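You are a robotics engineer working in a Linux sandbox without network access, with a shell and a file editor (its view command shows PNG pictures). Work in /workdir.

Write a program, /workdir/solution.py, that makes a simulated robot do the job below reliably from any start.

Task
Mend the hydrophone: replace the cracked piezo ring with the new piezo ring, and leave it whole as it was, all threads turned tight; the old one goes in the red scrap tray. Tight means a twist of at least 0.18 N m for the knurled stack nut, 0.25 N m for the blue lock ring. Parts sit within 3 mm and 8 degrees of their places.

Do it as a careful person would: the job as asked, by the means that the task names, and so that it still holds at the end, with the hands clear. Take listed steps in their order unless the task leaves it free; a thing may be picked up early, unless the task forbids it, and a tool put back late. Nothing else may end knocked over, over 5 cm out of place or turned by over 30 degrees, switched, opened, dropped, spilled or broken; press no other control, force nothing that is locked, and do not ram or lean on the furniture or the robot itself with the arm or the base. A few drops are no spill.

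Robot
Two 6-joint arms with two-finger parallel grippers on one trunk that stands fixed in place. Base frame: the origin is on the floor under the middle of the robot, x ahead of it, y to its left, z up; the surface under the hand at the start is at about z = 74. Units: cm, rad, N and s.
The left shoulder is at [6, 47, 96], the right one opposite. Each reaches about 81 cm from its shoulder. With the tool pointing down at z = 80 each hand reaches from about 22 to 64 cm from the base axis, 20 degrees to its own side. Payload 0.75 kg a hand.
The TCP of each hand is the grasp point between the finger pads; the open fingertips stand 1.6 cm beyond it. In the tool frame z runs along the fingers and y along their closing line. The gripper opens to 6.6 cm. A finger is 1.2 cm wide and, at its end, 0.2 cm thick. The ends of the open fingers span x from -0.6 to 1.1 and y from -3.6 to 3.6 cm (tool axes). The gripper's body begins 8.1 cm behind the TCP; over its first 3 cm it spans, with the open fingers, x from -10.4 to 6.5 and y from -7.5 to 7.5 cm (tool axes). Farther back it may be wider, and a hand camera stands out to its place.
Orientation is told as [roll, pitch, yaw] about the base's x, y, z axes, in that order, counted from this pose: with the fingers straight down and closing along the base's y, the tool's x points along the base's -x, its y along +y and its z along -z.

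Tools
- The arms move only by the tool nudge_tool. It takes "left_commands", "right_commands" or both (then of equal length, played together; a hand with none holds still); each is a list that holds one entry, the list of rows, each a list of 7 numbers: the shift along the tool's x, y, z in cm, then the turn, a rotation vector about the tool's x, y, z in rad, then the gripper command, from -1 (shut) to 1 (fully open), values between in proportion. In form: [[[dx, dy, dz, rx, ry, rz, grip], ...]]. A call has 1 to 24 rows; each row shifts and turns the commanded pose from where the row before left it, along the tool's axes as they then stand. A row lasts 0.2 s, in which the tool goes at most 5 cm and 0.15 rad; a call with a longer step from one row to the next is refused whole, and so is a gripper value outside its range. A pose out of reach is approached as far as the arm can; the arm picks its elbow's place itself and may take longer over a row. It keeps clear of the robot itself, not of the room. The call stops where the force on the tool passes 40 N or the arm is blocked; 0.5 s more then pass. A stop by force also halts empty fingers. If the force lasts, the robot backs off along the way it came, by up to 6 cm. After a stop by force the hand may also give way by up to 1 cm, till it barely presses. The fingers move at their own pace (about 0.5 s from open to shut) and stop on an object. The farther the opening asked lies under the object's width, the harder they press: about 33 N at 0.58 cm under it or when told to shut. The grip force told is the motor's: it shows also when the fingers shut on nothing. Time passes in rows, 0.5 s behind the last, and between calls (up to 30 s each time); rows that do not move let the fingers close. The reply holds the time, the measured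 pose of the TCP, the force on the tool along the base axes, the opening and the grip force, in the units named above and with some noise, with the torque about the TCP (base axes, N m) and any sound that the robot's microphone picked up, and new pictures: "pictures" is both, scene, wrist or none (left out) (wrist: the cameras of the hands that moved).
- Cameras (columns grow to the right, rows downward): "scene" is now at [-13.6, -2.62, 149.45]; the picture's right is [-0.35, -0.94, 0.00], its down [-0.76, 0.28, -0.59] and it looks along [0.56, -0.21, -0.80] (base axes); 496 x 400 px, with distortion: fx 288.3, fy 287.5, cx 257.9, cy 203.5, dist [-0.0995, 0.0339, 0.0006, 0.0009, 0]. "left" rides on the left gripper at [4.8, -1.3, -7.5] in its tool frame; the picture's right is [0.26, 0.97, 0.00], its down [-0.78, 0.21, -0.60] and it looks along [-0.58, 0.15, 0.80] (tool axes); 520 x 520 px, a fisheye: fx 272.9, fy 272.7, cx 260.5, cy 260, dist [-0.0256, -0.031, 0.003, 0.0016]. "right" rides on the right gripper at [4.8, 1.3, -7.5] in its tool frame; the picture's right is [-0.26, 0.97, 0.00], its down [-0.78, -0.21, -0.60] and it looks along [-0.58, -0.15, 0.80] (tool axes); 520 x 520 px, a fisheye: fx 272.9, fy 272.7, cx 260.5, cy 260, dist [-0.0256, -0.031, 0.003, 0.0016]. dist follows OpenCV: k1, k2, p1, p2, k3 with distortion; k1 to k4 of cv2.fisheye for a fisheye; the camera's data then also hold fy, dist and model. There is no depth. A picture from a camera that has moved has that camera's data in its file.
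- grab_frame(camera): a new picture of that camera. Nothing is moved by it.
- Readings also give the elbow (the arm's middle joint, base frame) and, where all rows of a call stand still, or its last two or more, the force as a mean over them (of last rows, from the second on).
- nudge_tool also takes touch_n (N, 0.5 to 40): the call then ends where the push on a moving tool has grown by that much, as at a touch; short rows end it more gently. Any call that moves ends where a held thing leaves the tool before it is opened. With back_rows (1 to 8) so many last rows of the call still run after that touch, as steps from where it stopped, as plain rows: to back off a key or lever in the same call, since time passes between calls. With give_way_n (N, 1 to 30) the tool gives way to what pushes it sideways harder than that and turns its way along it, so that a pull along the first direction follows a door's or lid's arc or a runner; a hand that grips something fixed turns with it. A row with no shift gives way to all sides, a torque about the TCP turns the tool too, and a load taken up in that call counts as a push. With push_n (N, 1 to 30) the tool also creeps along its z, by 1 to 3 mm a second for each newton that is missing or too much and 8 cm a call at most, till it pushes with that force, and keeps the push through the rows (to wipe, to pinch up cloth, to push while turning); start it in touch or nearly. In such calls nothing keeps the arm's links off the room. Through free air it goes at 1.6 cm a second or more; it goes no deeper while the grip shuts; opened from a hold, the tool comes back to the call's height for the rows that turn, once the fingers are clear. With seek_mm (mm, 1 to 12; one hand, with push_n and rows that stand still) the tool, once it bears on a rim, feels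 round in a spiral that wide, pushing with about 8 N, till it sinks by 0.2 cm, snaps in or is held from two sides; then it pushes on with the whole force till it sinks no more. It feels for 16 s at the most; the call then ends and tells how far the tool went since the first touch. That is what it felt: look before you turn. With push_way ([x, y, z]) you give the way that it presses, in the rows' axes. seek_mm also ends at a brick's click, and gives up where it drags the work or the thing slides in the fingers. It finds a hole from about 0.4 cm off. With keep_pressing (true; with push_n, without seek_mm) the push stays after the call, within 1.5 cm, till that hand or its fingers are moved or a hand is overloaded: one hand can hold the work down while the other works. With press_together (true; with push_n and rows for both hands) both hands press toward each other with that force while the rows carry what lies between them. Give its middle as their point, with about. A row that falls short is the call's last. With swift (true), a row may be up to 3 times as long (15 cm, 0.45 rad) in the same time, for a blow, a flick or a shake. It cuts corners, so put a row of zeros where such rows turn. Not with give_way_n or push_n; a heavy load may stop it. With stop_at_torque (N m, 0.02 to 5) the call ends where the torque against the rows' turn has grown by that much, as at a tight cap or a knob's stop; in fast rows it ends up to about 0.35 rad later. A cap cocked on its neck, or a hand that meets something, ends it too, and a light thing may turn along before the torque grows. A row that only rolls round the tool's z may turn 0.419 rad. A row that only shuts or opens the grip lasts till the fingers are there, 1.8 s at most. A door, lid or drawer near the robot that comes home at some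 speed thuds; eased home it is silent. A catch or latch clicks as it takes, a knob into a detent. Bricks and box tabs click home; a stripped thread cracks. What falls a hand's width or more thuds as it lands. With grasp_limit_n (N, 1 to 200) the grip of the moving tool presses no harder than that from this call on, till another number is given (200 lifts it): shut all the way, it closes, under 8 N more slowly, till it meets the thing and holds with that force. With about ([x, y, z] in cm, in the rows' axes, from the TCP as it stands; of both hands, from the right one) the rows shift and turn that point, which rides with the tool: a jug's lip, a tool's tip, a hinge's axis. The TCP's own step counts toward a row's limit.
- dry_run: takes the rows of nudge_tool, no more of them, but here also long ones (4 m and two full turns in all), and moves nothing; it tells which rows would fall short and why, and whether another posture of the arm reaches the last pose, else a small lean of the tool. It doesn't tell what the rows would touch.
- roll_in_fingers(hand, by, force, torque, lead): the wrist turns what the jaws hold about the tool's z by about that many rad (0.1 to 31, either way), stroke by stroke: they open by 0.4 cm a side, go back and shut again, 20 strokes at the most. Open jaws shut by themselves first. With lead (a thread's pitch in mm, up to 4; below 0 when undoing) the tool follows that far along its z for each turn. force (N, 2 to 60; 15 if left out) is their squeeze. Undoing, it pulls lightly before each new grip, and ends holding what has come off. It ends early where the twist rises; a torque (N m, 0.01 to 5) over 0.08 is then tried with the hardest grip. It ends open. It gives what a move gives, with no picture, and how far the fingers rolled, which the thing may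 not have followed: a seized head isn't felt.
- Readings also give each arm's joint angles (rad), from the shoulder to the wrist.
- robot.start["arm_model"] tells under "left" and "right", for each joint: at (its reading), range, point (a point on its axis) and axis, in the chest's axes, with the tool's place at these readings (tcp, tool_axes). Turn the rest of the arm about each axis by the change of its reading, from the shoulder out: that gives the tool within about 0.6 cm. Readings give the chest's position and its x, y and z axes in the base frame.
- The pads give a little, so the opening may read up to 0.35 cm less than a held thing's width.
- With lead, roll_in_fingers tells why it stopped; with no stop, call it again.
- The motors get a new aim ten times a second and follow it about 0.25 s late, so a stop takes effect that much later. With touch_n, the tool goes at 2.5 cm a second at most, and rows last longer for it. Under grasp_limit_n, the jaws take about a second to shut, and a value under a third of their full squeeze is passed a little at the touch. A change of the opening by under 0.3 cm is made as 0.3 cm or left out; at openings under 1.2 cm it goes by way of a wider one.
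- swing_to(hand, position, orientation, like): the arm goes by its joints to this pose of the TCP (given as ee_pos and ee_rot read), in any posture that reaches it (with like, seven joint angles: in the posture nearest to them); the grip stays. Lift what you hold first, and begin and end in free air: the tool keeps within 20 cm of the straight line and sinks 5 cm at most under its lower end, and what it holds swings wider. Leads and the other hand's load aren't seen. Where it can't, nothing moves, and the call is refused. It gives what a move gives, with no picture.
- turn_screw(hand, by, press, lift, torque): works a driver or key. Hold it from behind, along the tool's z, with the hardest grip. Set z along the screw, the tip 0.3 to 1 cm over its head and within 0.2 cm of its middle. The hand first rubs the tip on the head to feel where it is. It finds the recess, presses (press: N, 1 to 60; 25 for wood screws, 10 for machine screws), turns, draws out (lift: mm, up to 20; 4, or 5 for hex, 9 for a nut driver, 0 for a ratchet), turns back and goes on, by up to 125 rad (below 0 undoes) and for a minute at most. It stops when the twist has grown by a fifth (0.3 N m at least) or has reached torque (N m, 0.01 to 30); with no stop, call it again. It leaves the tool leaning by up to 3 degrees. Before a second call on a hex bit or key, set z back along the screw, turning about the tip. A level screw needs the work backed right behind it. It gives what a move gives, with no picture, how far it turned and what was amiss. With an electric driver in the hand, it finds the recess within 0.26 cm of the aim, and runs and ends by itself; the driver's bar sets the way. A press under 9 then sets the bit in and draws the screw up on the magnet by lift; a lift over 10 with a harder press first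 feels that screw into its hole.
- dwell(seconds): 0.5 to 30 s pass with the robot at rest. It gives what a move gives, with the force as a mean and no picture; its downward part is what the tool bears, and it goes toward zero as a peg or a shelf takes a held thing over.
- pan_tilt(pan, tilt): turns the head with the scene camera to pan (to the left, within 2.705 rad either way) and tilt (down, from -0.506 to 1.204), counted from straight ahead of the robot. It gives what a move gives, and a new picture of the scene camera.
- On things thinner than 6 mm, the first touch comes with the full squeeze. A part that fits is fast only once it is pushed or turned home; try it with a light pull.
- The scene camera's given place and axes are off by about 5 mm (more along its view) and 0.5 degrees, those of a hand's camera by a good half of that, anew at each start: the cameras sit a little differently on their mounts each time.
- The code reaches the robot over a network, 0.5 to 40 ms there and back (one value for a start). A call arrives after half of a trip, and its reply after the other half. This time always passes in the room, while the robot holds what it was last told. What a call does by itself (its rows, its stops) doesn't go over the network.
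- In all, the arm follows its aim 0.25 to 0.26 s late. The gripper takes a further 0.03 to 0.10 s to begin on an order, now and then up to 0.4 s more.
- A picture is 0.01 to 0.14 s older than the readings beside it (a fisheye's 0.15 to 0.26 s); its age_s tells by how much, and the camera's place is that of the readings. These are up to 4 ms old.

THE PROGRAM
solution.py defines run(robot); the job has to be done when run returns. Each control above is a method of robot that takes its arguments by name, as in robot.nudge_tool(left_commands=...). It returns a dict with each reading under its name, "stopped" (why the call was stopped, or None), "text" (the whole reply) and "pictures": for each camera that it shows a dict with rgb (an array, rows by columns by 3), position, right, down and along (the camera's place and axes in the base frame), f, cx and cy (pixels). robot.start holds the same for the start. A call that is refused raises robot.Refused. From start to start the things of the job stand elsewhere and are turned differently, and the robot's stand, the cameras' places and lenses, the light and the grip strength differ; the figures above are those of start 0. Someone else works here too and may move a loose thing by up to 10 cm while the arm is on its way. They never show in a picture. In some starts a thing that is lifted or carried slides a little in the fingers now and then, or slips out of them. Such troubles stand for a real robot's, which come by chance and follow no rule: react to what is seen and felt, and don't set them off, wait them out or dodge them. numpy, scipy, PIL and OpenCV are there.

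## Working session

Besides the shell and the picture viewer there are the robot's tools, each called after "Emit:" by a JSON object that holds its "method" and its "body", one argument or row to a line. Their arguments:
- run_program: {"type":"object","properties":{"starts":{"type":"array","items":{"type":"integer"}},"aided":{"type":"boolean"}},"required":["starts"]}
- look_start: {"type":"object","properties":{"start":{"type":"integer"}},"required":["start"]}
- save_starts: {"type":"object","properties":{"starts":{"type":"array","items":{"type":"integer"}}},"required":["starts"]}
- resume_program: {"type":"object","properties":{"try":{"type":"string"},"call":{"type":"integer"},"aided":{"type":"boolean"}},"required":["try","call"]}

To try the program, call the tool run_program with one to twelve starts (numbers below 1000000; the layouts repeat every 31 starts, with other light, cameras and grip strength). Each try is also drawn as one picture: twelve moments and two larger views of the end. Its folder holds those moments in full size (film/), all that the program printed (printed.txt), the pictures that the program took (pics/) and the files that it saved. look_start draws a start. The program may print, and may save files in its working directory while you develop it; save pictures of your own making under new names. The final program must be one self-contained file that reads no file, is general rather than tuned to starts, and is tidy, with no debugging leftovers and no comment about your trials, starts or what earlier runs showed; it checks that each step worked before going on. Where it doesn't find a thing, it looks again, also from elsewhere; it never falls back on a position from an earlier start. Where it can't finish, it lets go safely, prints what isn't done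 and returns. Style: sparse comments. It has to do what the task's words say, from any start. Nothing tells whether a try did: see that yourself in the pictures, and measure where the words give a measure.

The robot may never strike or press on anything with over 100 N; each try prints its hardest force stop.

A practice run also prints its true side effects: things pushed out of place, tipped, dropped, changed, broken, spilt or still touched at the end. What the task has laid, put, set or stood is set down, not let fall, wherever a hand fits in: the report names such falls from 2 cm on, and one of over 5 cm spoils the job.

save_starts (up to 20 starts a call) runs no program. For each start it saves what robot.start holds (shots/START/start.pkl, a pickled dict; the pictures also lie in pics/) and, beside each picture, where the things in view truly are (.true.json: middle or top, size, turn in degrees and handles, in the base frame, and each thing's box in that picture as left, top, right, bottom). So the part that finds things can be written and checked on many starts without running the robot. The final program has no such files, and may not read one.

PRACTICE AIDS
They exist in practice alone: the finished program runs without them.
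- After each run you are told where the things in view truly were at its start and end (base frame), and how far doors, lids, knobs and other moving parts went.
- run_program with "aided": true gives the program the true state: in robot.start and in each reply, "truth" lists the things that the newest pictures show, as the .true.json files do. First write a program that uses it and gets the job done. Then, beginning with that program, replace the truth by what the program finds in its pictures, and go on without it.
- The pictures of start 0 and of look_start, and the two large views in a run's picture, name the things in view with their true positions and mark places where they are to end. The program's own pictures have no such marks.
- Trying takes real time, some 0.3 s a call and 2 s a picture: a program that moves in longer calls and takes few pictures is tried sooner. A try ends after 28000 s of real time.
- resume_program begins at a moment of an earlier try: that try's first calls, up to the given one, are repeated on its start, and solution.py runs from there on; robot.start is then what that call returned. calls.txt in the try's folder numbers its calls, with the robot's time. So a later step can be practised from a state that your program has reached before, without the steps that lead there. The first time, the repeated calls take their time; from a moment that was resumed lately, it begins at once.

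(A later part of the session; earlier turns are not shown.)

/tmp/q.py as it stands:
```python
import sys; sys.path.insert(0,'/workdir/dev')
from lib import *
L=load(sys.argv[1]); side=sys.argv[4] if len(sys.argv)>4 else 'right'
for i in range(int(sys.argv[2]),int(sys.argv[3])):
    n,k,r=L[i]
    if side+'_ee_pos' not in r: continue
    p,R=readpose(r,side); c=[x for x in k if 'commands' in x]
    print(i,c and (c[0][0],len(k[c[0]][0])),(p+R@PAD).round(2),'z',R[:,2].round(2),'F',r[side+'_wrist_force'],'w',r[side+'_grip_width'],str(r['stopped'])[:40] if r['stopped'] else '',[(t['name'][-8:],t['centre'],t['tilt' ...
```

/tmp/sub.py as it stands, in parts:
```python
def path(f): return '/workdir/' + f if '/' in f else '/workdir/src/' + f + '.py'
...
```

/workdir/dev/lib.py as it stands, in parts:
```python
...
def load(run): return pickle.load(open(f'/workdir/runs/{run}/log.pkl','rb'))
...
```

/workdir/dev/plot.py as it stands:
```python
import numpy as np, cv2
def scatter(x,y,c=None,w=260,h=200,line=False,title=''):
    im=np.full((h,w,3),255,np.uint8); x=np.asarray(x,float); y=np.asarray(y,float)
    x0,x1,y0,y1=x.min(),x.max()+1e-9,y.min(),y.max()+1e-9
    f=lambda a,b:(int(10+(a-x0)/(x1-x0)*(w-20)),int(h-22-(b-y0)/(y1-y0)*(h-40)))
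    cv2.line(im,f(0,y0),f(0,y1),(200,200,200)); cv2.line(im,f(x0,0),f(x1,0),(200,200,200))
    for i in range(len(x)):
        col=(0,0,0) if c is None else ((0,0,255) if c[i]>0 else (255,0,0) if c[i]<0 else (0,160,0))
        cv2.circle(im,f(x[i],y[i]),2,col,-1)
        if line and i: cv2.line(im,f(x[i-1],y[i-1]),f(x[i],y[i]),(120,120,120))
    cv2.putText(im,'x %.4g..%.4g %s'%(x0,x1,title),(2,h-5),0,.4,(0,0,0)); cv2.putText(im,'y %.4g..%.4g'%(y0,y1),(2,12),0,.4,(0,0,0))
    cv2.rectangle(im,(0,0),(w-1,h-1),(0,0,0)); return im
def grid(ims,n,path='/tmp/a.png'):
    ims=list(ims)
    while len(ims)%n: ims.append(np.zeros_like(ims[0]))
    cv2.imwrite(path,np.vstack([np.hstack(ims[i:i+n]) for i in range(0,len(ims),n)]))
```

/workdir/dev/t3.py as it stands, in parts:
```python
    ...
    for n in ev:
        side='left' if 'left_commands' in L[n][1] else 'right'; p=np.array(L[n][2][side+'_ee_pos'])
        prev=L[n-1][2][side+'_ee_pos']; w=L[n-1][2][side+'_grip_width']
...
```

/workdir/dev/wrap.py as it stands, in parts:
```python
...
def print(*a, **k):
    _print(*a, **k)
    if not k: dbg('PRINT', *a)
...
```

```bash
cd /workdir; python3 /tmp/q.py 042_start37 643 725 left | cut -c1-220
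```

```text
643 ('l', 13) [50.28 10.78 90.8 ] z [-0.01 -0.   -1.  ] F [-9.7, 9.3, -2.1] w 6.56  [('rap tray', [50.6, 12.3, 75.2], 0)]
644 ('l', 1) [50.31 10.73 90.84] z [-0.01 -0.   -1.  ] F [-10.7, 9.2, -2.6] w 6.56  [('rap tray', [50.6, 12.3, 75.2], 0)]
645 ('l', 15) [ 30.06 -11.37  77.95] z [ 0.44 -0.17 -0.88] F [-0.9, 3.5, 2.0] w 3.86  [('ezo ring', [31.3, -11.4, 74.7], 0)]
646 ('l', 1) [ 30.05 -11.35  77.85] z [ 0.43 -0.17 -0.88] F [-0.3, 4.3, 2.4] w 3.86  [('ezo ring', [31.3, -11.4, 74.7], 0)]
647 ('l', 5) [ 31.54 -11.32  75.01] z [ 0.44 -0.16 -0.88] F [-2.1, 9.3, 1.6] w 3.86  [('ezo ring', [31.3, -11.4, 74.7], 0)]
648 ('l', 4) [ 31.67 -11.64  75.88] z [ 0.44 -0.16 -0.88] F [-3.7, 10.7, 0.5] w 3.86  [('ezo ring', [31.3, -11.4, 74.7], 0)]
649 ('l', 5) [ 31.74 -11.73  74.71] z [ 0.44 -0.16 -0.88] F [-4.4, 12.8, 5.0] w 3.84  [('ezo ring', [31.3, -11.4, 74.7], 0)]
650 ('l', 4) [ 31.72 -11.93  74.68] z [ 0.44 -0.17 -0.88] F [1.3, -3.1, 4.0] w 3.78  [('ezo ring', [31.3, -11.4, 74.7], 0)]
651 ('l', 4) [ 31.69 -12.    74.67] z [ 0.44 -0.18 -0.88] F [1.2, -6.1, 6.6] w 3.78  [('ezo ring', [31.3, -11.4, 74.7], 0)]
652 ('l', 4) [ 31.56 -11.82  75.26] z [ 0.44 -0.16 -0.88] F [2.8, -11.6, -2.7] w 3.86  [('ezo ring', [31.3, -11.4, 74.7], 0)]
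653 ('l', 4) [ 31.59 -11.8   75.69] z [ 0.44 -0.17 -0.88] F [3.2, -11.9, -2.2] w 3.86  [('ezo ring', [31.3, -11.4, 74.7], 0)]
654 ('l', 5) [ 31.73 -11.73  74.95] z [ 0.44 -0.17 -0.88] F [-1.4, 4.0, 1.3] w 3.86  [('ezo ring', [31.3, -11.4, 74.7], 0)]
655 ('l', 4) [ 31.82 -11.68  74.8 ] z [ 0.44 -0.17 -0.88] F [-2.1, 8.3, 1.2] w 3.86  [('ezo ring', [31.3, -11.4, 74.7], 0)]
656 ('l', 4) [ 31.78 -11.91  74.69] z [ 0.44 -0.18 -0.88] F [1.2, -4.9, 3.3] w 3.8  [('ezo ring', [31.3, -11.4, 74.7], 0)]
657 ('l', 4) [ 31.77 -11.69  75.49] z [ 0.44 -0.16 -0.88] F [4.9, -14.1, -3.8] w 3.86  [('ezo ring', [31.3, -11.4, 74.7], 0)]
658 ('l', 4) [ 31.74 -11.63  76.06] z [ 0.44 -0.16 -0.88] F [0.8, -0.5, -0.8] w 3.86  [('ezo ring', [31.3, -11.4, 74.7], 0)]
659 ('l', 5) [ 31.73 -11.74  74.9 ] z [ 0.44 -0.16 -0.88] F [-2.2, 5.6, 0.5] w 3.86  [('ezo ring', [31.3, -11.4, 74.7], 0)]
660 ('l', 4) [ 31.82 -11.72  74.7 ] z [ 0.44 -0.17 -0.88] F [1.9, -4.1, -0.3] w 3.84  [('ezo ring', [31.3, -11.4, 74.7], 0)]
661 ('l', 4) [ 31.84 -11.86  74.82] z [ 0.44 -0.17 -0.88] F [-1.3, 2.9, 0.8] w 3.86  [('ezo ring', [31.3, -11.4, 74.7], 0)]
662 ('l', 1) [ 31.96 -11.87  75.7 ] z [ 0.44 -0.15 -0.88] F [-3.7, 13.9, 1.7] w 3.86  [('ezo ring', [31.3, -11.4, 74.7], 0)]
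663 ('l', 1) [ 31.96 -11.92  75.7 ] z [ 0.44 -0.16 -0.88] F [-0.3, 1.6, 1.3] w 5.56  [('ezo ring', [31.3, -11.4, 74.7], 0)]
664 ('l', 6) [ 32.29 -12.57  90.69] z [ 0.45 -0.15 -0.88] F [0.3, -0.3, 0.6] w 5.56  [('ezo ring', [31.3, -11.4, 74.7], 0)]
665 ('r', 1) [ 32.28 -12.59  90.26] z [ 0.45 -0.15 -0.88] F [1.9, -5.7, 1.4] w 5.56  [('ezo ring', [31.3, -11.4, 74.7], 0)]
666 ('r', 1) [ 32.27 -12.59  90.25] z [ 0.45 -0.15 -0.88] F [1.9, -5.6, 0.2] w 5.56  [('ezo ring', [31.3, -11.4, 74.7], 0)]
667 ('l', 10) [51.02 11.86 91.93] z [-0.01  0.   -1.  ] F [-10.0, 7.2, -1.3] w 6.56  [('rap tray', [50.6, 12.3, 75.2], 0)]
668 ('l', 1) [51.   11.84 91.93] z [-0.01  0.   -1.  ] F [-11.2, 7.6, -1.9] w 6.56  [('rap tray', [50.6, 12.3, 75.2], 0)]
669 ('l', 16) [ 30.78 -11.85  79.04] z [ 0.43 -0.17 -0.89] F [0.5, -1.3, 1.6] w 3.86  [('ezo ring', [31.3, -11.4, 74.7], 0)]
670 ('l', 1) [ 30.79 -11.84  79.02] z [ 0.43 -0.17 -0.89] F [-0.3, -1.1, 1.5] w 3.86  [('ezo ring', [31.3, -11.4, 74.7], 0)]
671 ('l', 5) [ 31.74 -11.62  76.45] z [ 0.44 -0.16 -0.88] F [-0.3, -0.2, -0.1] w 3.86  [('ezo ring', [31.3, -11.4, 74.7], 0)]
672 ('l', 4) [ 31.82 -11.81  76.58] z [ 0.44 -0.17 -0.88] F [-0.7, 3.0, 1.2] w 3.86  [('ezo ring', [31.3, -11.4, 74.7], 0)]
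673 ('l', 4) [ 31.76 -11.89  76.38] z [ 0.44 -0.17 -0.88] F [-0.7, 5.4, 0.9] w 3.86  [('ezo ring', [31.3, -11.4, 74.7], 0)]
674 ('l', 6) [ 31.64 -11.49  74.74] z [ 0.44 -0.16 -0.89] F [-4.0, 11.4, 1.6] w 3.86  [('ezo ring', [31.3, -11.4, 74.7], 0)]
675 ('l', 4) [ 31.77 -11.97  75.22] z [ 0.44 -0.17 -0.88] F [0.9, -5.3, 0.0] w 3.86  [('ezo ring', [31.3, -11.4, 74.7], 0)]
676 ('l', 4) [ 31.7  -11.68  74.71] z [ 0.44 -0.17 -0.88] F [-0.6, 0.2, 3.1] w 3.84  [('ezo ring', [31.3, -11.4, 74.7], 0)]
677 ('l', 4) [ 31.61 -11.61  75.55] z [ 0.44 -0.16 -0.89] F [3.0, -11.8, -3.3] w 3.86  [('ezo ring', [31.3, -11.4, 74.7], 0)]
678 ('l', 4) [ 31.7  -11.67  76.06] z [ 0.44 -0.15 -0.88] F [4.3, -13.5, -2.3] w 3.86  [('ezo ring', [31.3, -11.4, 74.7], 0)]
679 ('l', 5) [ 31.74 -11.86  75.44] z [ 0.44 -0.17 -0.88] F [0.6, -2.4, -0.7] w 3.86  [('ezo ring', [31.3, -11.4, 74.7], 0)]
680 ('l', 5) [ 31.66 -11.89  75.12] z [ 0.44 -0.17 -0.88] F [1.6, -7.1, -0.2] w 3.86  [('ezo ring', [31.3, -11.4, 74.7], 0)]
681 ('l', 4) [ 31.71 -11.86  74.87] z [ 0.44 -0.17 -0.88] F [0.9, -5.4, 0.7] w 3.86  [('ezo ring', [31.3, -11.4, 74.7], 0)]
682 ('l', 4) [ 31.63 -11.68  76.16] z [ 0.44 -0.16 -0.88] F [2.8, -8.8, -2.3] w 3.86  [('ezo ring', [31.3, -11.4, 74.7], 0)]
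683 ('l', 5) [ 31.69 -11.64  74.98] z [ 0.44 -0.16 -0.88] F [1.9, -3.2, 0.5] w 3.86  [('ezo ring', [31.3, -11.4, 74.7], 0)]
684 ('l', 4) [ 31.72 -11.83  75.11] z [ 0.44 -0.17 -0.88] F [-0.4, 2.7, 0.4] w 3.86  [('ezo ring', [31.3, -11.4, 74.7], 0)]
685 ('l', 4) [ 31.71 -12.01  75.13] z [ 0.44 -0.18 -0.88] F [1.5, -3.5, 2.2] w 3.86  [('ezo ring', [31.3, -11.4, 74.7], 0)]
686 ('l', 1) [ 31.86 -12.03  76.26] z [ 0.44 -0.16 -0.88] F [-4.1, 13.6, 2.3] w 3.86  [('ezo ring', [31.3, -11.4, 74.7], 0)]
687 ('l', 1) [ 31.87 -12.13  76.32] z [ 0.45 -0.16 -0.88] F [-0.5, 5.4, 1.6] w 5.56  [('ezo ring', [31.3, -11.4, 74.7], 0)]
688 ('l', 6) [ 32.03 -12.66  91.08] z [ 0.45 -0.15 -0.88] F [-1.2, 4.5, 0.6] w 5.56  [('ezo ring', [31.3, -11.4, 74.7], 0)]
689 ('r', 1) [ 32.02 -12.66  91.08] z [ 0.45 -0.15 -0.88] F [-1.8, 4.3, 1.3] w 5.56  [('ezo ring', [31.3, -11.4, 74.7], 0)]
690 ('r', 1) [ 32.01 -12.66  91.08] z [ 0.45 -0.15 -0.88] F [-0.8, 4.0, 0.4] w 5.56  [('ezo ring', [31.3, -11.4, 74.7], 0)]
691 ('r', 2) [ 31.99 -12.66  91.07] z [ 0.45 -0.15 -0.88] F [0.1, 4.1, 1.2] w 5.56  [('ezo ring', [31.3, -11.4, 74.7], 0)]
692 ('l', 10) [51.24 11.76 91.99] z [-0.01  0.   -1.  ] F [-6.5, 5.9, -0.8] w 6.56  [('rap tray', [50.6, 12.3, 75.2], 0)]
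693 ('l', 1) [51.24 11.74 92.  ] z [-0.01  0.   -1.  ] F [-5.6, 4.9, -0.9] w 6.56  [('rap tray', [50.6, 12.3, 75.2], 0)]
694 ('l', 16) [48.94  8.76 93.23] z [ 0.04  0.02 -1.  ] F [-2.6, 2.9, 0.7] w 3.86  []
695 ('l', 7) [48.92  8.81 93.3 ] z [ 0.04  0.02 -1.  ] F [-2.1, 2.0, 0.1] w 3.86  [('rap tray', [50.6, 12.3, 75.2], 0)]
696 ('l', 1) [48.96  8.79 93.29] z [ 0.04  0.02 -1.  ] F [-1.4, 1.9, 0.9] w 5.56  [('rap tray', [50.6, 12.3, 75.2], 0)]
697 ('r', 1) [48.97  8.79 93.29] z [ 0.04  0.02 -1.  ] F [-2.5, 1.1, 2.1] w 5.56  [('rap tray', [50.6, 12.3, 75.2], 0)]
698 ('r', 1) [48.97  8.79 93.3 ] z [ 0.04  0.02 -1.  ] F [-0.9, 1.6, 0.6] w 5.56  [('rap tray', [50.6, 12.3, 75.2], 0)]
699 ('r', 2) [48.96  8.8  93.3 ] z [ 0.04  0.02 -1.  ] F [-0.8, 1.7, 1.0] w 5.56  [('rap tray', [50.6, 12.3, 75.2], 0)]
700 ('l', 4) [51.17 12.64 90.26] z [-0.   -0.02 -1.  ] F [13.2, -10.6, 0.9] w 6.56  [('rap tray', [50.6, 12.3, 75.2], 0)]
701 ('l', 1) [51.17 12.63 90.27] z [-0.   -0.02 -1.  ] F [14.1, -10.6, 1.3] w 6.56  [('rap tray', [50.6, 12.3, 75.2], 0)]
702 ('l', 15) [ 30.9  -11.49  78.08] z [ 0.44 -0.18 -0.88] F [0.5, -0.2, 2.7] w 3.86  [('ezo ring', [31.3, -11.4, 74.7], 0)]
703 ('l', 1) [ 30.9  -11.48  78.06] z [ 0.44 -0.18 -0.88] F [0.2, -1.1, 2.5] w 3.86  [('ezo ring', [31.3, -11.4, 74.7], 0)]
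704 ('l', 4) [ 31.95 -11.22  75.36] z [ 0.44 -0.17 -0.88] F [0.4, -2.6, -0.1] w 3.86  [('ezo ring', [31.4, -11.2, 74.7], 0)]
705 ('l', 4) [ 31.62 -11.89  76.27] z [ 0.45 -0.18 -0.87] F [-0.2, -3.1, -0.2] w 3.86  [('ezo ring', [31.4, -11.2, 74.7], 0)]
706 ('l', 4) [ 31.69 -11.67  75.85] z [ 0.45 -0.18 -0.88] F [3.3, -6.7, -0.9] w 3.86  [('ezo ring', [31.4, -11.2, 74.7], 0)]
707 ('l', 5) [ 31.71 -11.6   74.66] z [ 0.45 -0.17 -0.88] F [-4.5, 13.9, 7.3] w 3.8  [('ezo ring', [31.4, -11.2, 74.7], 0)]
708 ('l', 4) [ 31.78 -11.87  74.69] z [ 0.45 -0.19 -0.87] F [-1.9, 1.6, 1.9] w 3.86  [('ezo ring', [31.4, -11.2, 74.7], 0)]
709 ('l', 4) [ 31.87 -11.86  74.63] z [ 0.45 -0.19 -0.87] F [-1.5, 4.2, 5.7] w 3.82  [('ezo ring', [31.4, -11.2, 74.7], 0)]
710 ('l', 4) [ 31.68 -11.21  74.97] z [ 0.45 -0.16 -0.88] F [-1.7, 5.3, -1.3] w 3.86  [('ezo ring', [31.4, -11.2, 74.7], 0)]
711 ('l', 4) [ 31.89 -11.67  76.03] z [ 0.45 -0.17 -0.88] F [-1.6, 3.7, 1.2] w 3.86  [('ezo ring', [31.4, -11.2, 74.7], 0)]
712 ('l', 5) [ 31.87 -11.81  74.67] z [ 0.45 -0.17 -0.88] F [-0.6, -2.1, 5.5] w 3.76  [('ezo ring', [31.4, -11.2, 74.7], 0)]
713 ('l', 4) [ 31.89 -11.9   74.67] z [ 0.45 -0.18 -0.87] F [-2.3, 7.2, 1.5] w 3.86  [('ezo ring', [31.4, -11.2, 74.7], 0)]
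714 ('l', 4) [ 31.91 -11.93  74.67] z [ 0.45 -0.18 -0.87] F [0.0, 0.4, 2.1] w 3.82  [('ezo ring', [31.4, -11.2, 74.7], 0)]
715 ('l', 4) [ 31.79 -11.86  75.57] z [ 0.44 -0.17 -0.88] F [1.1, -6.1, -2.0] w 3.86  [('ezo ring', [31.4, -11.2, 74.7], 0)]
716 ('l', 4) [ 31.78 -11.75  75.69] z [ 0.45 -0.18 -0.88] F [3.3, -12.2, -1.9] w 3.86  [('ezo ring', [31.4, -11.2, 74.7], 0)]
717 ('l', 5) [ 31.82 -11.7   74.65] z [ 0.45 -0.17 -0.88] F [1.9, -7.4, 4.0] w 3.78  [('ezo ring', [31.4, -11.2, 74.7], 0)]
718 ('l', 4) [ 31.82 -11.82  74.7 ] z [ 0.45 -0.18 -0.88] F [2.9, -5.6, -0.9] w 3.86  [('ezo ring', [31.4, -11.2, 74.7], 0)]
719 ('l', 4) [ 31.83 -11.89  74.66] z [ 0.45 -0.18 -0.88] F [2.6, -10.3, 1.8] w 3.82  [('ezo ring', [31.4, -11.2, 74.7], 0)]
720 ('l', 1) [ 31.76 -11.77  74.64] z [ 0.45 -0.17 -0.88] F [-2.1, 5.9, 0.7] w 2.68  [('ezo ring', [31.3, -11.3, 74.7], 0)]
721 ('l', 21) [50.68 12.09 77.23] z [ 0.01 -0.5  -0.87] F [1.4, -1.6, 1.2] w 2.68  [('ezo ring', [50.5, 12.7, 77.4], 2), ('rap tray', [50.6, 12.3, 75.2], 0)]
722 ('l', 4) [50.58 12.25 76.99] z [ 0.01 -0.49 -0.87] F [-0.9, 1.5, -0.7] w 2.68  [('ezo ring', [50.4, 12.9, 77.1], 2), ('rap tray', [50.6, 12.3, 75.2], 0)]
723 ('l', 4) [50.97 11.97 76.94] z [ 0.01 -0.49 -0.87] F [0.8, 0.6, 0.8] w 2.68  [('ezo ring', [50.8, 12.6, 77.1], 2), ('rap tray', [50.6, 12.3, 75.2], 0)]
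724 ('l', 5) [51.07 11.91 75.15] z [ 0.01 -0.49 -0.87] F [-7.0, 3.6, 2.8] w 2.68  [('ezo ring', [50.9, 12.5, 75.2], 2), ('rap tray', [50.6, 12.3, 75.2], 0)]
```

```bash
cd /workdir; python3 - <<'E'
import sys; sys.path.insert(0,'dev')
from lib import *
L=load('042_start37')
for i in (669,693,694,695):
    n,k,r=L[i]
    print(i,n,{a:b for a,b in k.items() if 'commands' not in a}, r['stopped'], r.get('text','')[:900].replace('\n',' | '))
    for c in k:
        if 'commands' in c: print(np.round(k[c][0],2))
E
```

```text
669 nudge_tool {'swift': True} None t: 1310.0 | left_ee_pos: [30.39, -11.7, 80.63] | left_ee_rot: [-0.009, -0.483, -0.346] | left_wrist_force: [0.5, -1.3, 1.6] | left_ft_torque: [0.11, 0.09, 0.0] | left_grip_width: 3.86 | left_gripper_force: 0.1 | left_joint angles: [1.293, 1.025, 0.0, 0.824, -0.447, 1.037, 1.126] | left_elbow: [13.82, 19.4, 106.49] | right_ee_pos: [30.93, -41.39, 103.75] | right_ee_rot: [-0.05, -0.026, 0.162] | right_wrist_force: [-1.1, 0.8, -0.2] | right_ft_torque: [-0.06, 0.02, -0.04] | right_grip_width: 6.6 | right_gripper_force: 0.0 | right_joint angles: [0.262, -0.353, 0.0, 2.007, -0.054, 1.466, 0.105] | right_elbow: [1.39, -48.2, 126.23] | left joints allow a turn about the tool's z of: [4.189, -1.92] | chest position: [0.01, -0.02, 95.99] | chest axes: [[1.0, 0.0, 0.0], [0.0, 1.0, 0.0], [0.0, 0.0, 1.0]] | head pan, tilt: [0.0, 0.929]
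[[-0.   -0.    0.    0.    0.    0.    0.18]
 [ 0.14 -2.34 -0.82 -0.03 -0.02 -0.03  0.18]
 [ 0.19 -2.31 -0.89 -0.03 -0.02 -0.03  0.18]
 [ 0.65 -3.84  0.19 -0.03 -0.06 -0.05  0.18]
 [ 0.85 -3.79  0.02 -0.02 -0.06 -0.04  0.18]
 [ 1.02 -3.73 -0.12 -0.01 -0.07 -0.04  0.18]
 [ 1.64 -3.73  1.36 -0.01 -0.05 -0.03  0.18]
 [ 0.89 -3.77 -0.75  0.03 -0.08 -0.04  0.18]
 [ 1.37 -3.55 -0.32  0.03 -0.07 -0.03  0.18]
 [ 1.44 -3.5  -0.29  0.05 -0.06 -0.03  0.18]
 [-0.    0.   -0.    0.    0.    0.    0.18]
 [ 1.64  0.4   2.58 -0.01  0.01  0.    0.18]
 [ 1.21  0.11  2.21 -0.    0.   -0.    0.18]
 [ 1.21  0.1   2.21 -0.    0.   -0.    0.18]
 [ 1.21  0.1   2.21 -0.    0.   -0.    0.18]
 [ 0.    0.    0.    0.    0.    0.    0.18]]
693 nudge_tool {'pictures': 'wrist'} None t: 1341.4 | left_ee_pos: [51.56, 11.52, 93.6] | left_ee_rot: [-0.004, 0.009, -0.613] | left_wrist_force: [-5.6, 4.9, -0.9] | left_mean force: [-5.88, 4.42, -0.22] | left_ft_torque: [0.03, -0.08, 0.11] | left_grip_width: 6.56 | left_gripper_force: 0.1 | left_joint angles: [0.66, 1.031, 0.0, 0.295, 0.005, 1.824, 0.047] | left_elbow: [28.7, 29.3, 106.3] | right_ee_pos: [31.08, -41.07, 103.32] | right_ee_rot: [-0.073, -0.016, 0.153] | right_wrist_force: [-0.1, -0.8, 0.1] | right_mean force: [-0.64, -1.26, 0.8] | right_ft_torque: [0.06, -0.04, 0.15] | right_grip_width: 6.6 | right_gripper_force: 0.0 | right_joint angles: [0.29, -0.333, 0.0, 2.007, -0.075, 1.464, 0.145] | right_elbow: [1.99, -48.21, 126.3] | left joints allow a turn about the tool's z of: [2.967, -2.967] | chest position: [0.01, -0.02, 95.99] | chest axes: [[1.0, 0.0, 0.0], [0.0, 1.0, 0.0], [0.0, 0.0, 1.0]] | head pan, tilt: [0.0, 0.929]
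[[-0. -0.  0.  0.  0.  0.  1.]]
694 nudge_tool {'swift': True} None t: 1343.0 | left_ee_pos: [49.19, 8.52, 94.84] | left_ee_rot: [0.038, -0.019, -0.587] | left_wrist_force: [-2.6, 2.9, 0.7] | left_ft_torque: [-0.09, 0.01, -0.11] | left_grip_width: 3.86 | left_gripper_force: 0.0 | left_joint angles: [0.742, 1.044, 0.0, 0.229, -0.042, 1.857, 0.143] | left_elbow: [27.31, 27.5, 106.01] | left hand out of reach, approached as far as the arm can: row 3 (row 3: the arm is stretched; short by 1.3 cm and 0.017 rad) | right_ee_pos: [31.08, -41.06, 103.31] | right_ee_rot: [-0.073, -0.014, 0.153] | right_wrist_force: [-0.1, -1.3, 0.1] | right_ft_torque: [0.09, -0.03, 0.04] | right_grip_width: 6.6 | right_gripper_force: 0.0 | right_joint angles: [0.291, -0.333, 0.0, 2.007, -0.075, 1.464, 0.145] | right_elbow: [1.99, -48.21, 126.3] | left joints allow a turn about the tool's z of: [3.142, -2.793] | chest position: [0.01, -0.02, 95.99] | chest axes: [[1.0, 0.0, 0.0], [0.0, 1.0, 0.0], [0.0, 0.0, 1.0]] | head pa
[[-0.   -0.    0.    0.    0.    0.    0.18]
 [ 0.03 -2.32 -0.85 -0.03 -0.02 -0.03  0.18]
 [ 0.08 -2.29 -0.92 -0.03 -0.02 -0.03  0.18]
 [ 0.69 -3.84  0.19 -0.03 -0.05 -0.05  0.18]
 [ 0.9  -3.79  0.02 -0.02 -0.06 -0.05  0.18]
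 [ 1.07 -3.73 -0.13 -0.01 -0.07 -0.04  0.18]
 [ 1.7  -3.73  1.35 -0.01 -0.05 -0.03  0.18]
 [ 1.34 -3.58 -0.28  0.02 -0.07 -0.03  0.18]
 [ 0.98 -3.75 -0.8   0.04 -0.08 -0.03  0.18]
 [ 1.48 -3.49 -0.3   0.05 -0.06 -0.02  0.18]
 [-0.   -0.   -0.    0.    0.    0.    0.18]
 [ 1.64  0.4   2.58 -0.01  0.01  0.    0.18]
 [ 1.21  0.11  2.21 -0.    0.   -0.    0.18]
 [ 1.21  0.1   2.21 -0.    0.   -0.    0.18]
 [ 1.21  0.1   2.21 -0.    0.   -0.    0.18]
 [-0.   -0.   -0.    0.    0.    0.    0.18]]
695 nudge_tool {} None t: 1343.8 | left_ee_pos: [49.17, 8.57, 94.91] | left_ee_rot: [0.038, -0.018, -0.587] | left_wrist_force: [-2.1, 2.0, 0.1] | left_ft_torque: [-0.08, 0.05, -0.07] | left_grip_width: 3.86 | left_gripper_force: 0.1 | left_joint angles: [0.742, 1.044, 0.0, 0.225, -0.042, 1.862, 0.143] | left_elbow: [27.3, 27.52, 105.89] | left hand out of reach, approached as far as the arm can: row 1 (row 1: the arm is stretched; short by 4.5 cm and 0.07 rad) | right_ee_pos: [31.07, -41.06, 103.3] | right_ee_rot: [-0.073, -0.014, 0.153] | right_wrist_force: [-0.5, -0.9, 1.0] | right_ft_torque: [0.03, -0.03, 0.08] | right_grip_width: 6.6 | right_gripper_force: 0.1 | right_joint angles: [0.291, -0.333, 0.0, 2.007, -0.075, 1.464, 0.145] | right_elbow: [1.99, -48.21, 126.3] | left joints allow a turn about the tool's z of: [3.142, -2.793] | chest position: [0.01, -0.02, 95.99] | chest axes: [[1.0, 0.0, 0.0], [0.0, 1.0, 0.0], [0.0, 0.0, 1.0]] | head pan,
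[[-2.47  3.48 -1.31  0.    0.07  0.04  0.18]
 [-2.25  3.57 -1.46  0.    0.07  0.04  0.18]
 [-2.01  3.65 -1.6   0.    0.07  0.04  0.18]
 [-1.77  3.72 -1.73  0.    0.07  0.04  0.18]
 [-1.51  3.78 -1.84  0.    0.07  0.04  0.18]
 [-1.25  3.83 -1.93  0.    0.07  0.04  0.18]
 [-0.97  3.87 -2.    0.    0.07  0.04  0.18]]
```

```bash
cd /workdir; cat dev/lib.py | head -40; ls runs | tail -70 | tr '\n' ' '; python3 - <<'E'
import sys,glob,os; sys.path.insert(0,'dev')
from lib import *
for d in sorted(glob.glob('runs/03[7-9]_*')+glob.glob('runs/04*')):
    try: L=load(os.path.basename(d))
    except Exception as e: print(d,'x',e); continue
    for i,(n,k,r) in enumerate(L):
        t=r.get('text','') if isinstance(r,dict) else ''
        ks=[a for a in r if 'reach' in a or 'short' in a or 'blocked' in a or 'clear' in a] if isinstance(r,dict) else []
        if ks or 'out of reach' in t:
            c=[x for x in k if 'commands' in x]
            print(os.path.basename(d),i,len(k[c[0]][0]) if c else n,[(a[:12],r[a]) for a in ks], r['stopped'])
E
```

```text
import sys, pickle, glob, json, os
sys.path.insert(0,'/workdir/dev')
for f in sorted(glob.glob(os.environ.get('SRC', '/workdir/src') + '/*.py')): exec(compile(open(f).read(), f, 'exec'))
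from plot import grid, scatter
np.set_printoptions(precision=3, suppress=True, linewidth=200)
def load(run): return pickle.load(open(f'/workdir/runs/{run}/log.pkl','rb'))
def start(s): return pickle.load(open(f'/workdir/shots/{s}/start.pkl','rb'))
def readpose(r,side): return np.array(r[side+'_ee_pos'],float), Rotation.from_euler('xyz', r[side+'_ee_rot']).as_matrix() @ DOWN
def shots(run):
    last=None
    for i,(n,k,r) in enumerate(load(run)):
        if 'left_ee_pos' in r: last=r
        for c,p in r.get('pictures',{}).items():
            if c!='scene': yield i,c,p,last,r,n
def crop(v,uv,marks=(),size=400,pad=25,gamma=.7):
    lo=np.maximum(uv.min(0)-pad,0); hi=uv.max(0)+pad; s=int(min(max(hi-lo),v.rgb.shape[0])); c=(lo+hi)/2; o=np.clip((c-s/2).astype(int),0,np.array(v.rgb.shape[1::-1])-s)
    im=(255*(v.rgb[o[1]:o[1]+s,o[0]:o[0]+s,::-1]/255.)**gamma).astype(np.uint8); k=size/s
    im=cv2.resize(im,(size,size),interpolation=cv2.INTER_CUBIC)
    for pts,col in marks:
        for q in pts: cv2.circle(im,tuple((((q-o+.5)*k-.5)*16).astype(int).tolist()),16,col,-1,cv2.LINE_AA,4)
    return im
MOUNT0={'right':(np.array([4.82,1.26,-7.41]),rotation([-0.448,-0.583,1.759])),'left':(np.array([4.8,-1.3,-7.37]),rotation([-0.544,-0.419,1.265]))}
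OFF1={'left':rad([-1.0, 0.233, 0.096, 2.776, -0.297, -2.022]),'right':rad([0.065, 0.422, -0.251, 0.06, -0.443, 0.433])}
def joints(K,r,side): p,R=readpose(r,side); return K.inverse(p+R@PAD,R,np.array(r[side+'_joint angles'])[K.used])[0]
def posed(K,pic,r,side,off,m=np.zeros(6)):
    v=View(pic); v.q=joints(K,r,side); P,R=K.forward(v.q+off); v.p=P+R@(MOUNT0[side][0]+m[:3]); v.R=R@MOUNT0[side][1]@rotation(m[3:]); v.hand=(P,R,r[side+'_grip_width']); return v
def truths(r): return {t['name']:t for t in r.get('truth',[]) if 'centre' in t}
def draw(v,shape,f,size=400,text='',pad=14):
    P,T=outline(shape,f.foot,f.axis,v); uv=v.project(P@upright(f.axis).T+f.foot) if len(P) else v.project(f.foot)[None]
    im=crop(v,uv,[(uv,(0,0,255))],size,pad); cv2.putText(im,text+' %.2f'%f.score,(2,14),0,.5,(0,0,0),3); cv2.putText(im,text+' %.2f'%f.score,(2,14),0,.5,(0,255,255)); return im
def views(run):
    V,F=pickle.load(open(f'/workdir/runs/{run}/views.pkl','rb')); out=[]
    for d in V:
        v=object.__new__(View); v.__dict__.update(d); v.image=cv2.GaussianBlur(v.rgb.astype(np.float32),(0,0),.7); out.append(v)
    return out
026_start1 027_start1 028_start1 029_start1 030_start1 031_start1 032_start1 033_start1 034_start1 035_start1 036_start1 037_start15 037_start3 037_start6 038_start0 038_start10 038_start11 038_start12 038_start13 038_start2 038_start4 038_start5 038_start6 038_start7 038_start8 038_start9 039_start1 039_start11 039_start14 039_start16 039_start17 039_start18 039_start19 039_start2 039_start43 039_start46 039_start5 039_start8 040_start1 040_start14 040_start16 040_start18 040_start19 040_start33 040_start40 040_start42 040_start44 040_start48 040_start5 040_start8 041_start1 041_start34 041_start35 041_start36 041_start37 041_start38 041_start40 041_start41 041_start45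 041_start8 042_start35 042_start36 042_start37 042_start38 042_start39 042_start43 042_start46 042_start47 042_start49 042_start50 038_start7 561 6 [('left hand ou', 'row 1 (row 1: the arm is stretched; short by 0.7 cm and 0.017 rad)')] None
038_start7 562 6 [('left hand ou', 'row 1 (row 1: the arm is stretched; short by 2.1 cm and 0.035 rad)')] None
038_start7 563 6 [('left hand ou', 'row 1 (row 1: the arm is stretched; short by 2.2 cm and 0.017 rad)')] None
038_start7 564 6 [('left hand ou', 'row 1 (row 1: the arm is stretched; short by 1.8 cm and 0.017 rad)')] None
038_start7 565 6 [('left hand ou', 'row 1 (row 1: the arm is stretched; short by 2.1 cm and 0.035 rad)')] None
038_start7 566 2 [('left hand ou', 'row 1 (row 1: the arm is stretched; short by 2.1 cm and 0.017 rad)')] None
runs/039_start19 x [Errno 2] No such file or directory: '/workdir/runs/039_start19/log.pkl'
runs/040_start40 x [Errno 2] No such file or directory: '/workdir/runs/040_start40/log.pkl'
runs/040_start8 x [Errno 2] No such file or directory: '/workdir/runs/040_start8/log.pkl'
042_start37 694 16 [('left hand ou', 'row 3 (row 3: the arm is stretched; short by 1.3 cm and 0.017 rad)')] None
042_start37 695 7 [('left hand ou', 'row 1 (row 1: the arm is stretched; short by 4.5 cm and 0.07 rad)')] None
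```

```bash
cd /workdir; sed -n '/on5 done/,/on6 done/p' runs/042_start37/dbg.txt | cut -c1-230 | head -60; python3 /tmp/q.py 042_start37 540 556 right | cut -c1-260
```

```text
== on5 done #522 t=1064 real 2575 calls 2409 body [35.3, -0.9, 79.5] y-10 t0
     fit #524 h7.8 [ 48.14 -12.01  74.18] tilt [1.3 1.1] s 0.72
     fit #524 h7.8 [ 48.09 -12.06  74.2 ] tilt [1.6 1.4] s 0.74
     settle #526 True [-0.03 -0.24 -0.22] bias [-0.01 -0.2   0.1 ]
     settle #527 True [-0.02  0.07 -0.11] bias [-0.   -0.22  0.14]
   grip #528 r [ 48.35 -11.75  80.39] yaw 41 F [2.7, 1.8, 0.4] T [0.06, 0.11, 0.01] w 4.2
     fit #530 h7.8 [31.51  1.44 88.73] tilt [-1.2 -1. ] s 0.46
     fit #530 h7.0 [35.41 -1.17 78.55] tilt [ 0.1 -0. ] s 0.92
   lined up yellow cage [35.41 -1.18 85.8 ] hang [ 0.04 -0.16  6.39] tilt [-0.5  0.6  0. ] cage [31.1, 1.0, 92.5] y52 t0
     settle #533 True [-0.   -0.02  0.24] bias [ 0.03  0.09 -0.21]
     shift #534 to [35.34 -1.19 92.09] off [ 0.06 -0.01 -0.11] F [0.5, 0.4, 1.7] cage [35.2, -1.6, 89.5] y53 t1  y-9 t0
     shift #535 to [35.34 -1.19 90.68] off [ 0.07  0.04 -0.2 ] F [-0.3, -0.5, 0.8] cage [35.2, -1.6, 88.0] y53 t1  y-9 t0
     shift #536 to [35.34 -1.19 89.18] off [0.06 0.07 0.3 ] F [2.4, 3.4, 0.7] cage [35.2, -1.5, 87.0] y53 t1  y-9 t0
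     shift #537 to [35.34 -1.19 88.18] off [ 0.03  0.06 -0.26] F [0.8, 0.0, 1.9] cage [35.2, -1.6, 85.5] y53 t1  y-9 t0
     shift #538 to [35.34 -1.19 86.63] off [ 0.1  -0.02 -0.04] F [-0.2, -0.3, 2.1] cage [35.2, -1.6, 84.1] y53 t1  y-9 t0
     shift #539 to [35.34 -1.19 85.28] off [ 0.02 -0.   -0.08] F [-1.3, -2.8, 3.2] cage [35.1, -1.6, 82.7] y53 t1  y-9 t0
   lowered yellow cage to 0.01
     settle #541 True [-0.08  0.14 -0.07] bias [ 0.06  0.04 -0.19]
     settle #544 False [0.08 0.6  0.66] bias [ 0.06  0.04 -0.19]
     settle #548 False [-2.02  1.63  0.14] bias [ 0.06  0.04 -0.19]
   GRIP FAILED #549 r [33.87  0.61 79.6 ] yaw 117 F [-4.9, 3.7, 0.1] T [0.38, 0.01, 0.11] w 2.36
PRINT Trying again: the yellow cage could not be gripped to turn it.
     shift #556 to [36.19  5.17 79.05] off [ 0.04 -0.02 -0.09] F [5.0, -4.2, -4.6] None  y-9 t0
     fit #559 h7.8 [35.21 -1.24 78.94] tilt [ 0.2 -1.7] s 0.61
   gland 84 body [35.1, -1.2, 79.5] y-9 t0
     settle #562 True [-0.03  0.13 -0.08] bias [-0.07 -0.36  0.52]
     settle #563 True [-0.04  0.04 -0.08] bias [-0.06 -0.37  0.54]
   grip #564 l [35.66  1.84 75.68] yaw 84 F [-1.6, 2.4, 1.2] T [0.0, 0.04, 0.01] w 1.16
     fit #567 h7.8 [35.18 -1.65 78.83] tilt [0.1 0.2] s 0.63
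PRINT on_top yellow cage True
     fit #568 h7.8 [35.19 -1.62 78.82] tilt [ 0. -0.] s 0.65
     settle #570 True [-0.06  0.05 -0.04] bias [0.02 0.06 0.04]
     settle #571 True [-0.07  0.    0.28] bias [ 0.04  0.06 -0.16]
     settle #572 True [ 0.05 -0.1  -0.03] bias [ 0.04  0.06 -0.16]
   grip #573 r [35.2  -1.72 78.98] yaw 117 F [2.9, 4.7, 1.0] T [-0.05, -0.01, -0.09] w 5.6
     turn #574 u 3.00 yaw 0.93 False [35.11 -1.69 78.97] Tz 0.18 Fz 6.7 5.6 ring [34.9, -2.0, 79.4] y97 t0 [35.0, -1.3, 79.5] y-7 t0
     settle #575 True [-0.05  0.04 -0.03] bias [ 0.04  0.06 -0.16]
   grip #576 r [35.12 -1.59 79.13] yaw 117 F [4.0, 5.9, -0.1] T [-0.03, -0.05, -0.11] w 5.6
     turn #577 u 2.83 yaw 0.93 False [35.19 -1.55 79.11] Tz 0.14 Fz 7.0 5.6 ring [34.9, -2.0, 79.4] y34 t0 [35.0, -1.3, 79.5] y-7 t0
     settle #578 True [-0.06 -0.11 -0.14] bias [ 0.04  0.06 -0.16]
   grip #579 r [35.17 -1.72 79.01] yaw 116 F [2.2, 3.4, 0.0] T [0.01, -0.05, -0.08] w 5.56
     turn #580 u 2.65 yaw 0.93 False [35.18 -1.6  78.94] Tz 0.1 Fz 6.8 5.56 ring [35.0, -2.0, 79.4] y-28 t0 [35.1, -1.2, 79.5] y-7 t0
     settle #581 True [-0.17  0.03 -0.16] bias [ 0.04  0.06 -0.16]
   grip #582 r [35.08 -1.58 78.95] yaw 116 F [4.0, 6.8, -0.2] T [-0.08, 0.03, -0.05] w 5.52
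     turn #583 u 2.48 yaw 0.93 False [35.14 -1.55 78.92] Tz 0.11 Fz 5.0 5.52 ring [34.9, -2.0, 79.3] y-92 t0 [35.0, -1.2, 79.5] y-7 t0
     settle #584 True [ 0.04  0.05 -0.17] bias [ 0.04  0.06 -0.16]
   grip #585 r [35.14 -1.6  78.88] yaw 117 F [2.0, 2.6, -0.8] T [0.16, -0.25, -0.1] w 5.56
     turn #586 u 2.31 yaw 0.94 False [35.12 -1.62 78.87] Tz 0.15 Fz 1.3 5.56 ring [34.9, -2.0, 79.3] y-155 t0 [35.0, -1.3, 79.5] y-7 t0
     settle #587 True [ 0.05 -0.08 -0.1 ] bias [ 0.04  0.06 -0.16]
   grip #588 r [35.17 -1.7  78.92] yaw 117 F [7.0, 8.7, -0.6] T [-0.1, 0.35, -0.02] w 5.6
     turn #589 u 2.14 yaw 0.93 False [35.08 -1.65 78.9 ] Tz 0.09 Fz 3.8 5.6 ring [34.9, -2.0, 79.3] y142 t0 [35.0, -1.2, 79.5] y-7 t0
     settle #591 True [ 0.06  0.11 -0.11] bias [ 0.02  0.02 -0.12]
   grip #592 r [35.16 -1.56 78.9 ] yaw 117 F [-2.5, -4.5, -0.2] T [0.27, -0.19, 0.09] w 5.6
     turn #593 u 1.97 yaw 0.94 False [35.11 -1.61 78.88] Tz 0.14 Fz -0.1 5.6 ring [34.8, -2.1, 79.2] y78 t0 [34.9, -1.3, 79.5] y-7 t0
     settle #594 True [ 0.07 -0.09 -0.09] bias [ 0.02  0.02 -0.12]
   grip #595 r [35.16 -1.72 78.89] yaw 116 F [1.9, 2.5, 0.0] T [0.05, -0.18, -0.09] w 5.56
     turn #596 u 1.79 yaw 0.93 False [35.06 -1.73 78.86] Tz 0.16 Fz 0.6 5.56 ring [34.9, -2.0, 79.2] y15 t0 [35.0, -1.3, 79.5] y-7 t0
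     settle #597 True [ 0.   -0.07 -0.05] bias [ 0.02  0.02 -0.12]
   grip #598 r [35.15 -1.7  78.88] yaw 116 F [4.7, 7.3, 0.0] T [0.0, -0.12, -0.07] w 5.52
     turn #599 u 1.62 yaw 0.93 False [35.07 -1.68 78.86] Tz 0.1 Fz 2.0 5.52 ring [34.9, -2.0, 79.2] y-48 t0 [35.0, -1.3, 79.5] y-7 t0
540 ('r', 1) [35.41 -1.34 84.82] z [ 0.07 -0.07 -1.  ] F [-1.2, -3.7, 2.0] w 5.8  [('one body', [35.3, -0.9, 79.5], 0), ('ezo ring', [35.2, -1.6, 80.2], 0), ('lectrode', [35.2, -1.7, 81.3], 0), ('nsulator', [35.2, -1.6, 83.6], 0), ('ard cage', [35.2, -1.6, 82.
541 ('r', 6) [35.33 -1.07 81.  ] z [ 0.07 -0.05 -1.  ] F [0.0, -0.2, 1.0] w 6.56  [('one body', [35.3, -0.9, 79.5], 0), ('ezo ring', [35.2, -1.6, 80.2], 0), ('lectrode', [35.2, -1.7, 81.3], 0), ('nsulator', [35.2, -1.6, 83.6], 0), ('ard cage', [35.2, -1.6, 82.
542 ('r', 5) [35.41 -0.72 79.89] z [ 0.08 -0.03 -1.  ] F [0.3, 2.8, 8.7] w 6.52  [('one body', [35.4, -0.8, 79.5], 0), ('ezo ring', [35.3, -1.6, 80.2], 0), ('lectrode', [35.2, -1.6, 81.3], 0), ('nsulator', [35.3, -1.6, 83.6], 0), ('ard cage', [35.3, -1.6, 82.7
543 ('r', 4) [35.37 -0.68 79.79] z [ 0.08 -0.02 -1.  ] F [-4.3, -3.3, 8.6] w 6.6  [('one body', [35.4, -0.8, 79.5], 0), ('ezo ring', [35.3, -1.6, 80.2], 0), ('lectrode', [35.2, -1.6, 81.3], 0), ('nsulator', [35.3, -1.6, 83.6], 0), ('ard cage', [35.3, -1.6, 82.
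544 ('r', 4) [35.42 -0.57 79.72] z [ 0.09 -0.01 -1.  ] F [-0.7, 2.4, 9.4] w 6.6  [('one body', [35.4, -0.8, 79.5], 0), ('ezo ring', [35.3, -1.6, 80.2], 0), ('lectrode', [35.3, -1.6, 81.3], 0), ('nsulator', [35.3, -1.5, 83.6], 0), ('ard cage', [35.3, -1.6, 82.7
545 ('r', 3) [33.32  0.64 79.64] z [ 0.07 -0.02 -1.  ] F [-6.1, 2.3, 5.3] w 6.54  [('one body', [35.7, -0.7, 79.5], 0), ('ezo ring', [35.6, -1.5, 80.2], 0), ('lectrode', [35.5, -1.5, 81.3], 0), ('nsulator', [35.5, -1.4, 83.6], 0), ('ard cage', [35.6, -1.5, 82.
546 ('r', 6) [33.28  0.59 79.49] z [ 0.08 -0.02 -1.  ] F [-6.5, -0.7, 1.2] w 6.6  [('one body', [35.7, -0.7, 79.5], 0), ('ezo ring', [35.6, -1.5, 80.2], 0), ('lectrode', [35.5, -1.5, 81.3], 0), ('nsulator', [35.6, -1.5, 83.6], 0), ('ard cage', [35.6, -1.5, 82.
547 ('r', 6) [33.3   0.54 79.27] z [ 0.07 -0.02 -1.  ] F [-9.8, -2.7, 0.4] w 6.6  [('one body', [35.7, -0.8, 79.5], 0), ('ezo ring', [35.6, -1.5, 80.2], 0), ('lectrode', [35.6, -1.5, 81.3], 0), ('nsulator', [35.6, -1.5, 83.6], 0), ('ard cage', [35.6, -1.5, 82.
548 ('r', 6) [33.35  0.42 79.18] z [ 0.07 -0.02 -1.  ] F [-4.1, 8.9, 2.0] w 6.56  [('one body', [35.7, -0.8, 79.5], 0), ('ezo ring', [35.6, -1.6, 80.2], 0), ('lectrode', [35.6, -1.6, 81.3], 0), ('nsulator', [35.6, -1.6, 83.6], 0), ('ard cage', [35.6, -1.6, 82.
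549 ('r', 1) [33.82  0.58 79.42] z [ 0.07 -0.   -1.  ] F [-4.9, 3.7, 0.1] w 2.36  [('one body', [35.2, -1.8, 79.7], 3), ('ezo ring', [35.1, -2.6, 80.3], 3), ('lectrode', [35.1, -2.7, 81.4], 3), ('hone cap', [35.1, -2.7, 82.4], 3), ('ock ring', [35.1, -2.6, 79.
550 ('r', 1) [33.79  0.63 79.42] z [ 0.07 -0.   -1.  ] F [0.1, 1.5, -2.5] w 2.36  [('one body', [35.2, -1.8, 79.6], 3), ('ezo ring', [35.1, -2.6, 80.3], 3), ('lectrode', [35.1, -2.7, 81.4], 3), ('nsulator', [35.1, -2.7, 83.7], 3), ('hone cap', [35.1, -2.7, 82.
551 ('r', 1) [33.77  0.58 79.45] z [ 0.07 -0.01 -1.  ] F [-1.1, -1.4, -0.9] w 4.04  [('one body', [35.2, -1.4, 79.6], 1), ('ezo ring', [35.1, -2.2, 80.3], 1), ('lectrode', [35.0, -2.3, 81.4], 1), ('nsulator', [35.0, -2.3, 83.6], 1), ('ard cage', [35.0, -2.3, 8
552 ('r', 5) [33.9   0.63 88.73] z [ 0.08 -0.01 -1.  ] F [-0.6, 0.5, -3.1] w 4.04  [('one body', [35.1, -1.4, 79.5], 1), ('ezo ring', [35.1, -2.2, 80.3], 1), ('lectrode', [35.0, -2.2, 81.3], 1), ('nsulator', [35.0, -2.2, 83.6], 1), ('ard cage', [35.0, -2.3, 82
553 ('r', 12) [ 30.78 -41.37 101.88] z [ 0.03 -0.07 -1.  ] F [4.8, 1.6, 2.0] w 4.04  [('one foot', [31.1, -37.9, 76.4], 0)]
554 ('l', 1) [ 30.76 -41.37 101.88] z [ 0.03 -0.07 -1.  ] F [4.5, 1.0, 1.8] w 4.04  [('one foot', [31.1, -37.9, 76.4], 0)]
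555 ('l', 1) [ 30.75 -41.37 101.87] z [ 0.03 -0.07 -1.  ] F [4.5, 0.6, 1.4] w 4.04  [('one foot', [31.1, -37.9, 76.4], 0)]
```

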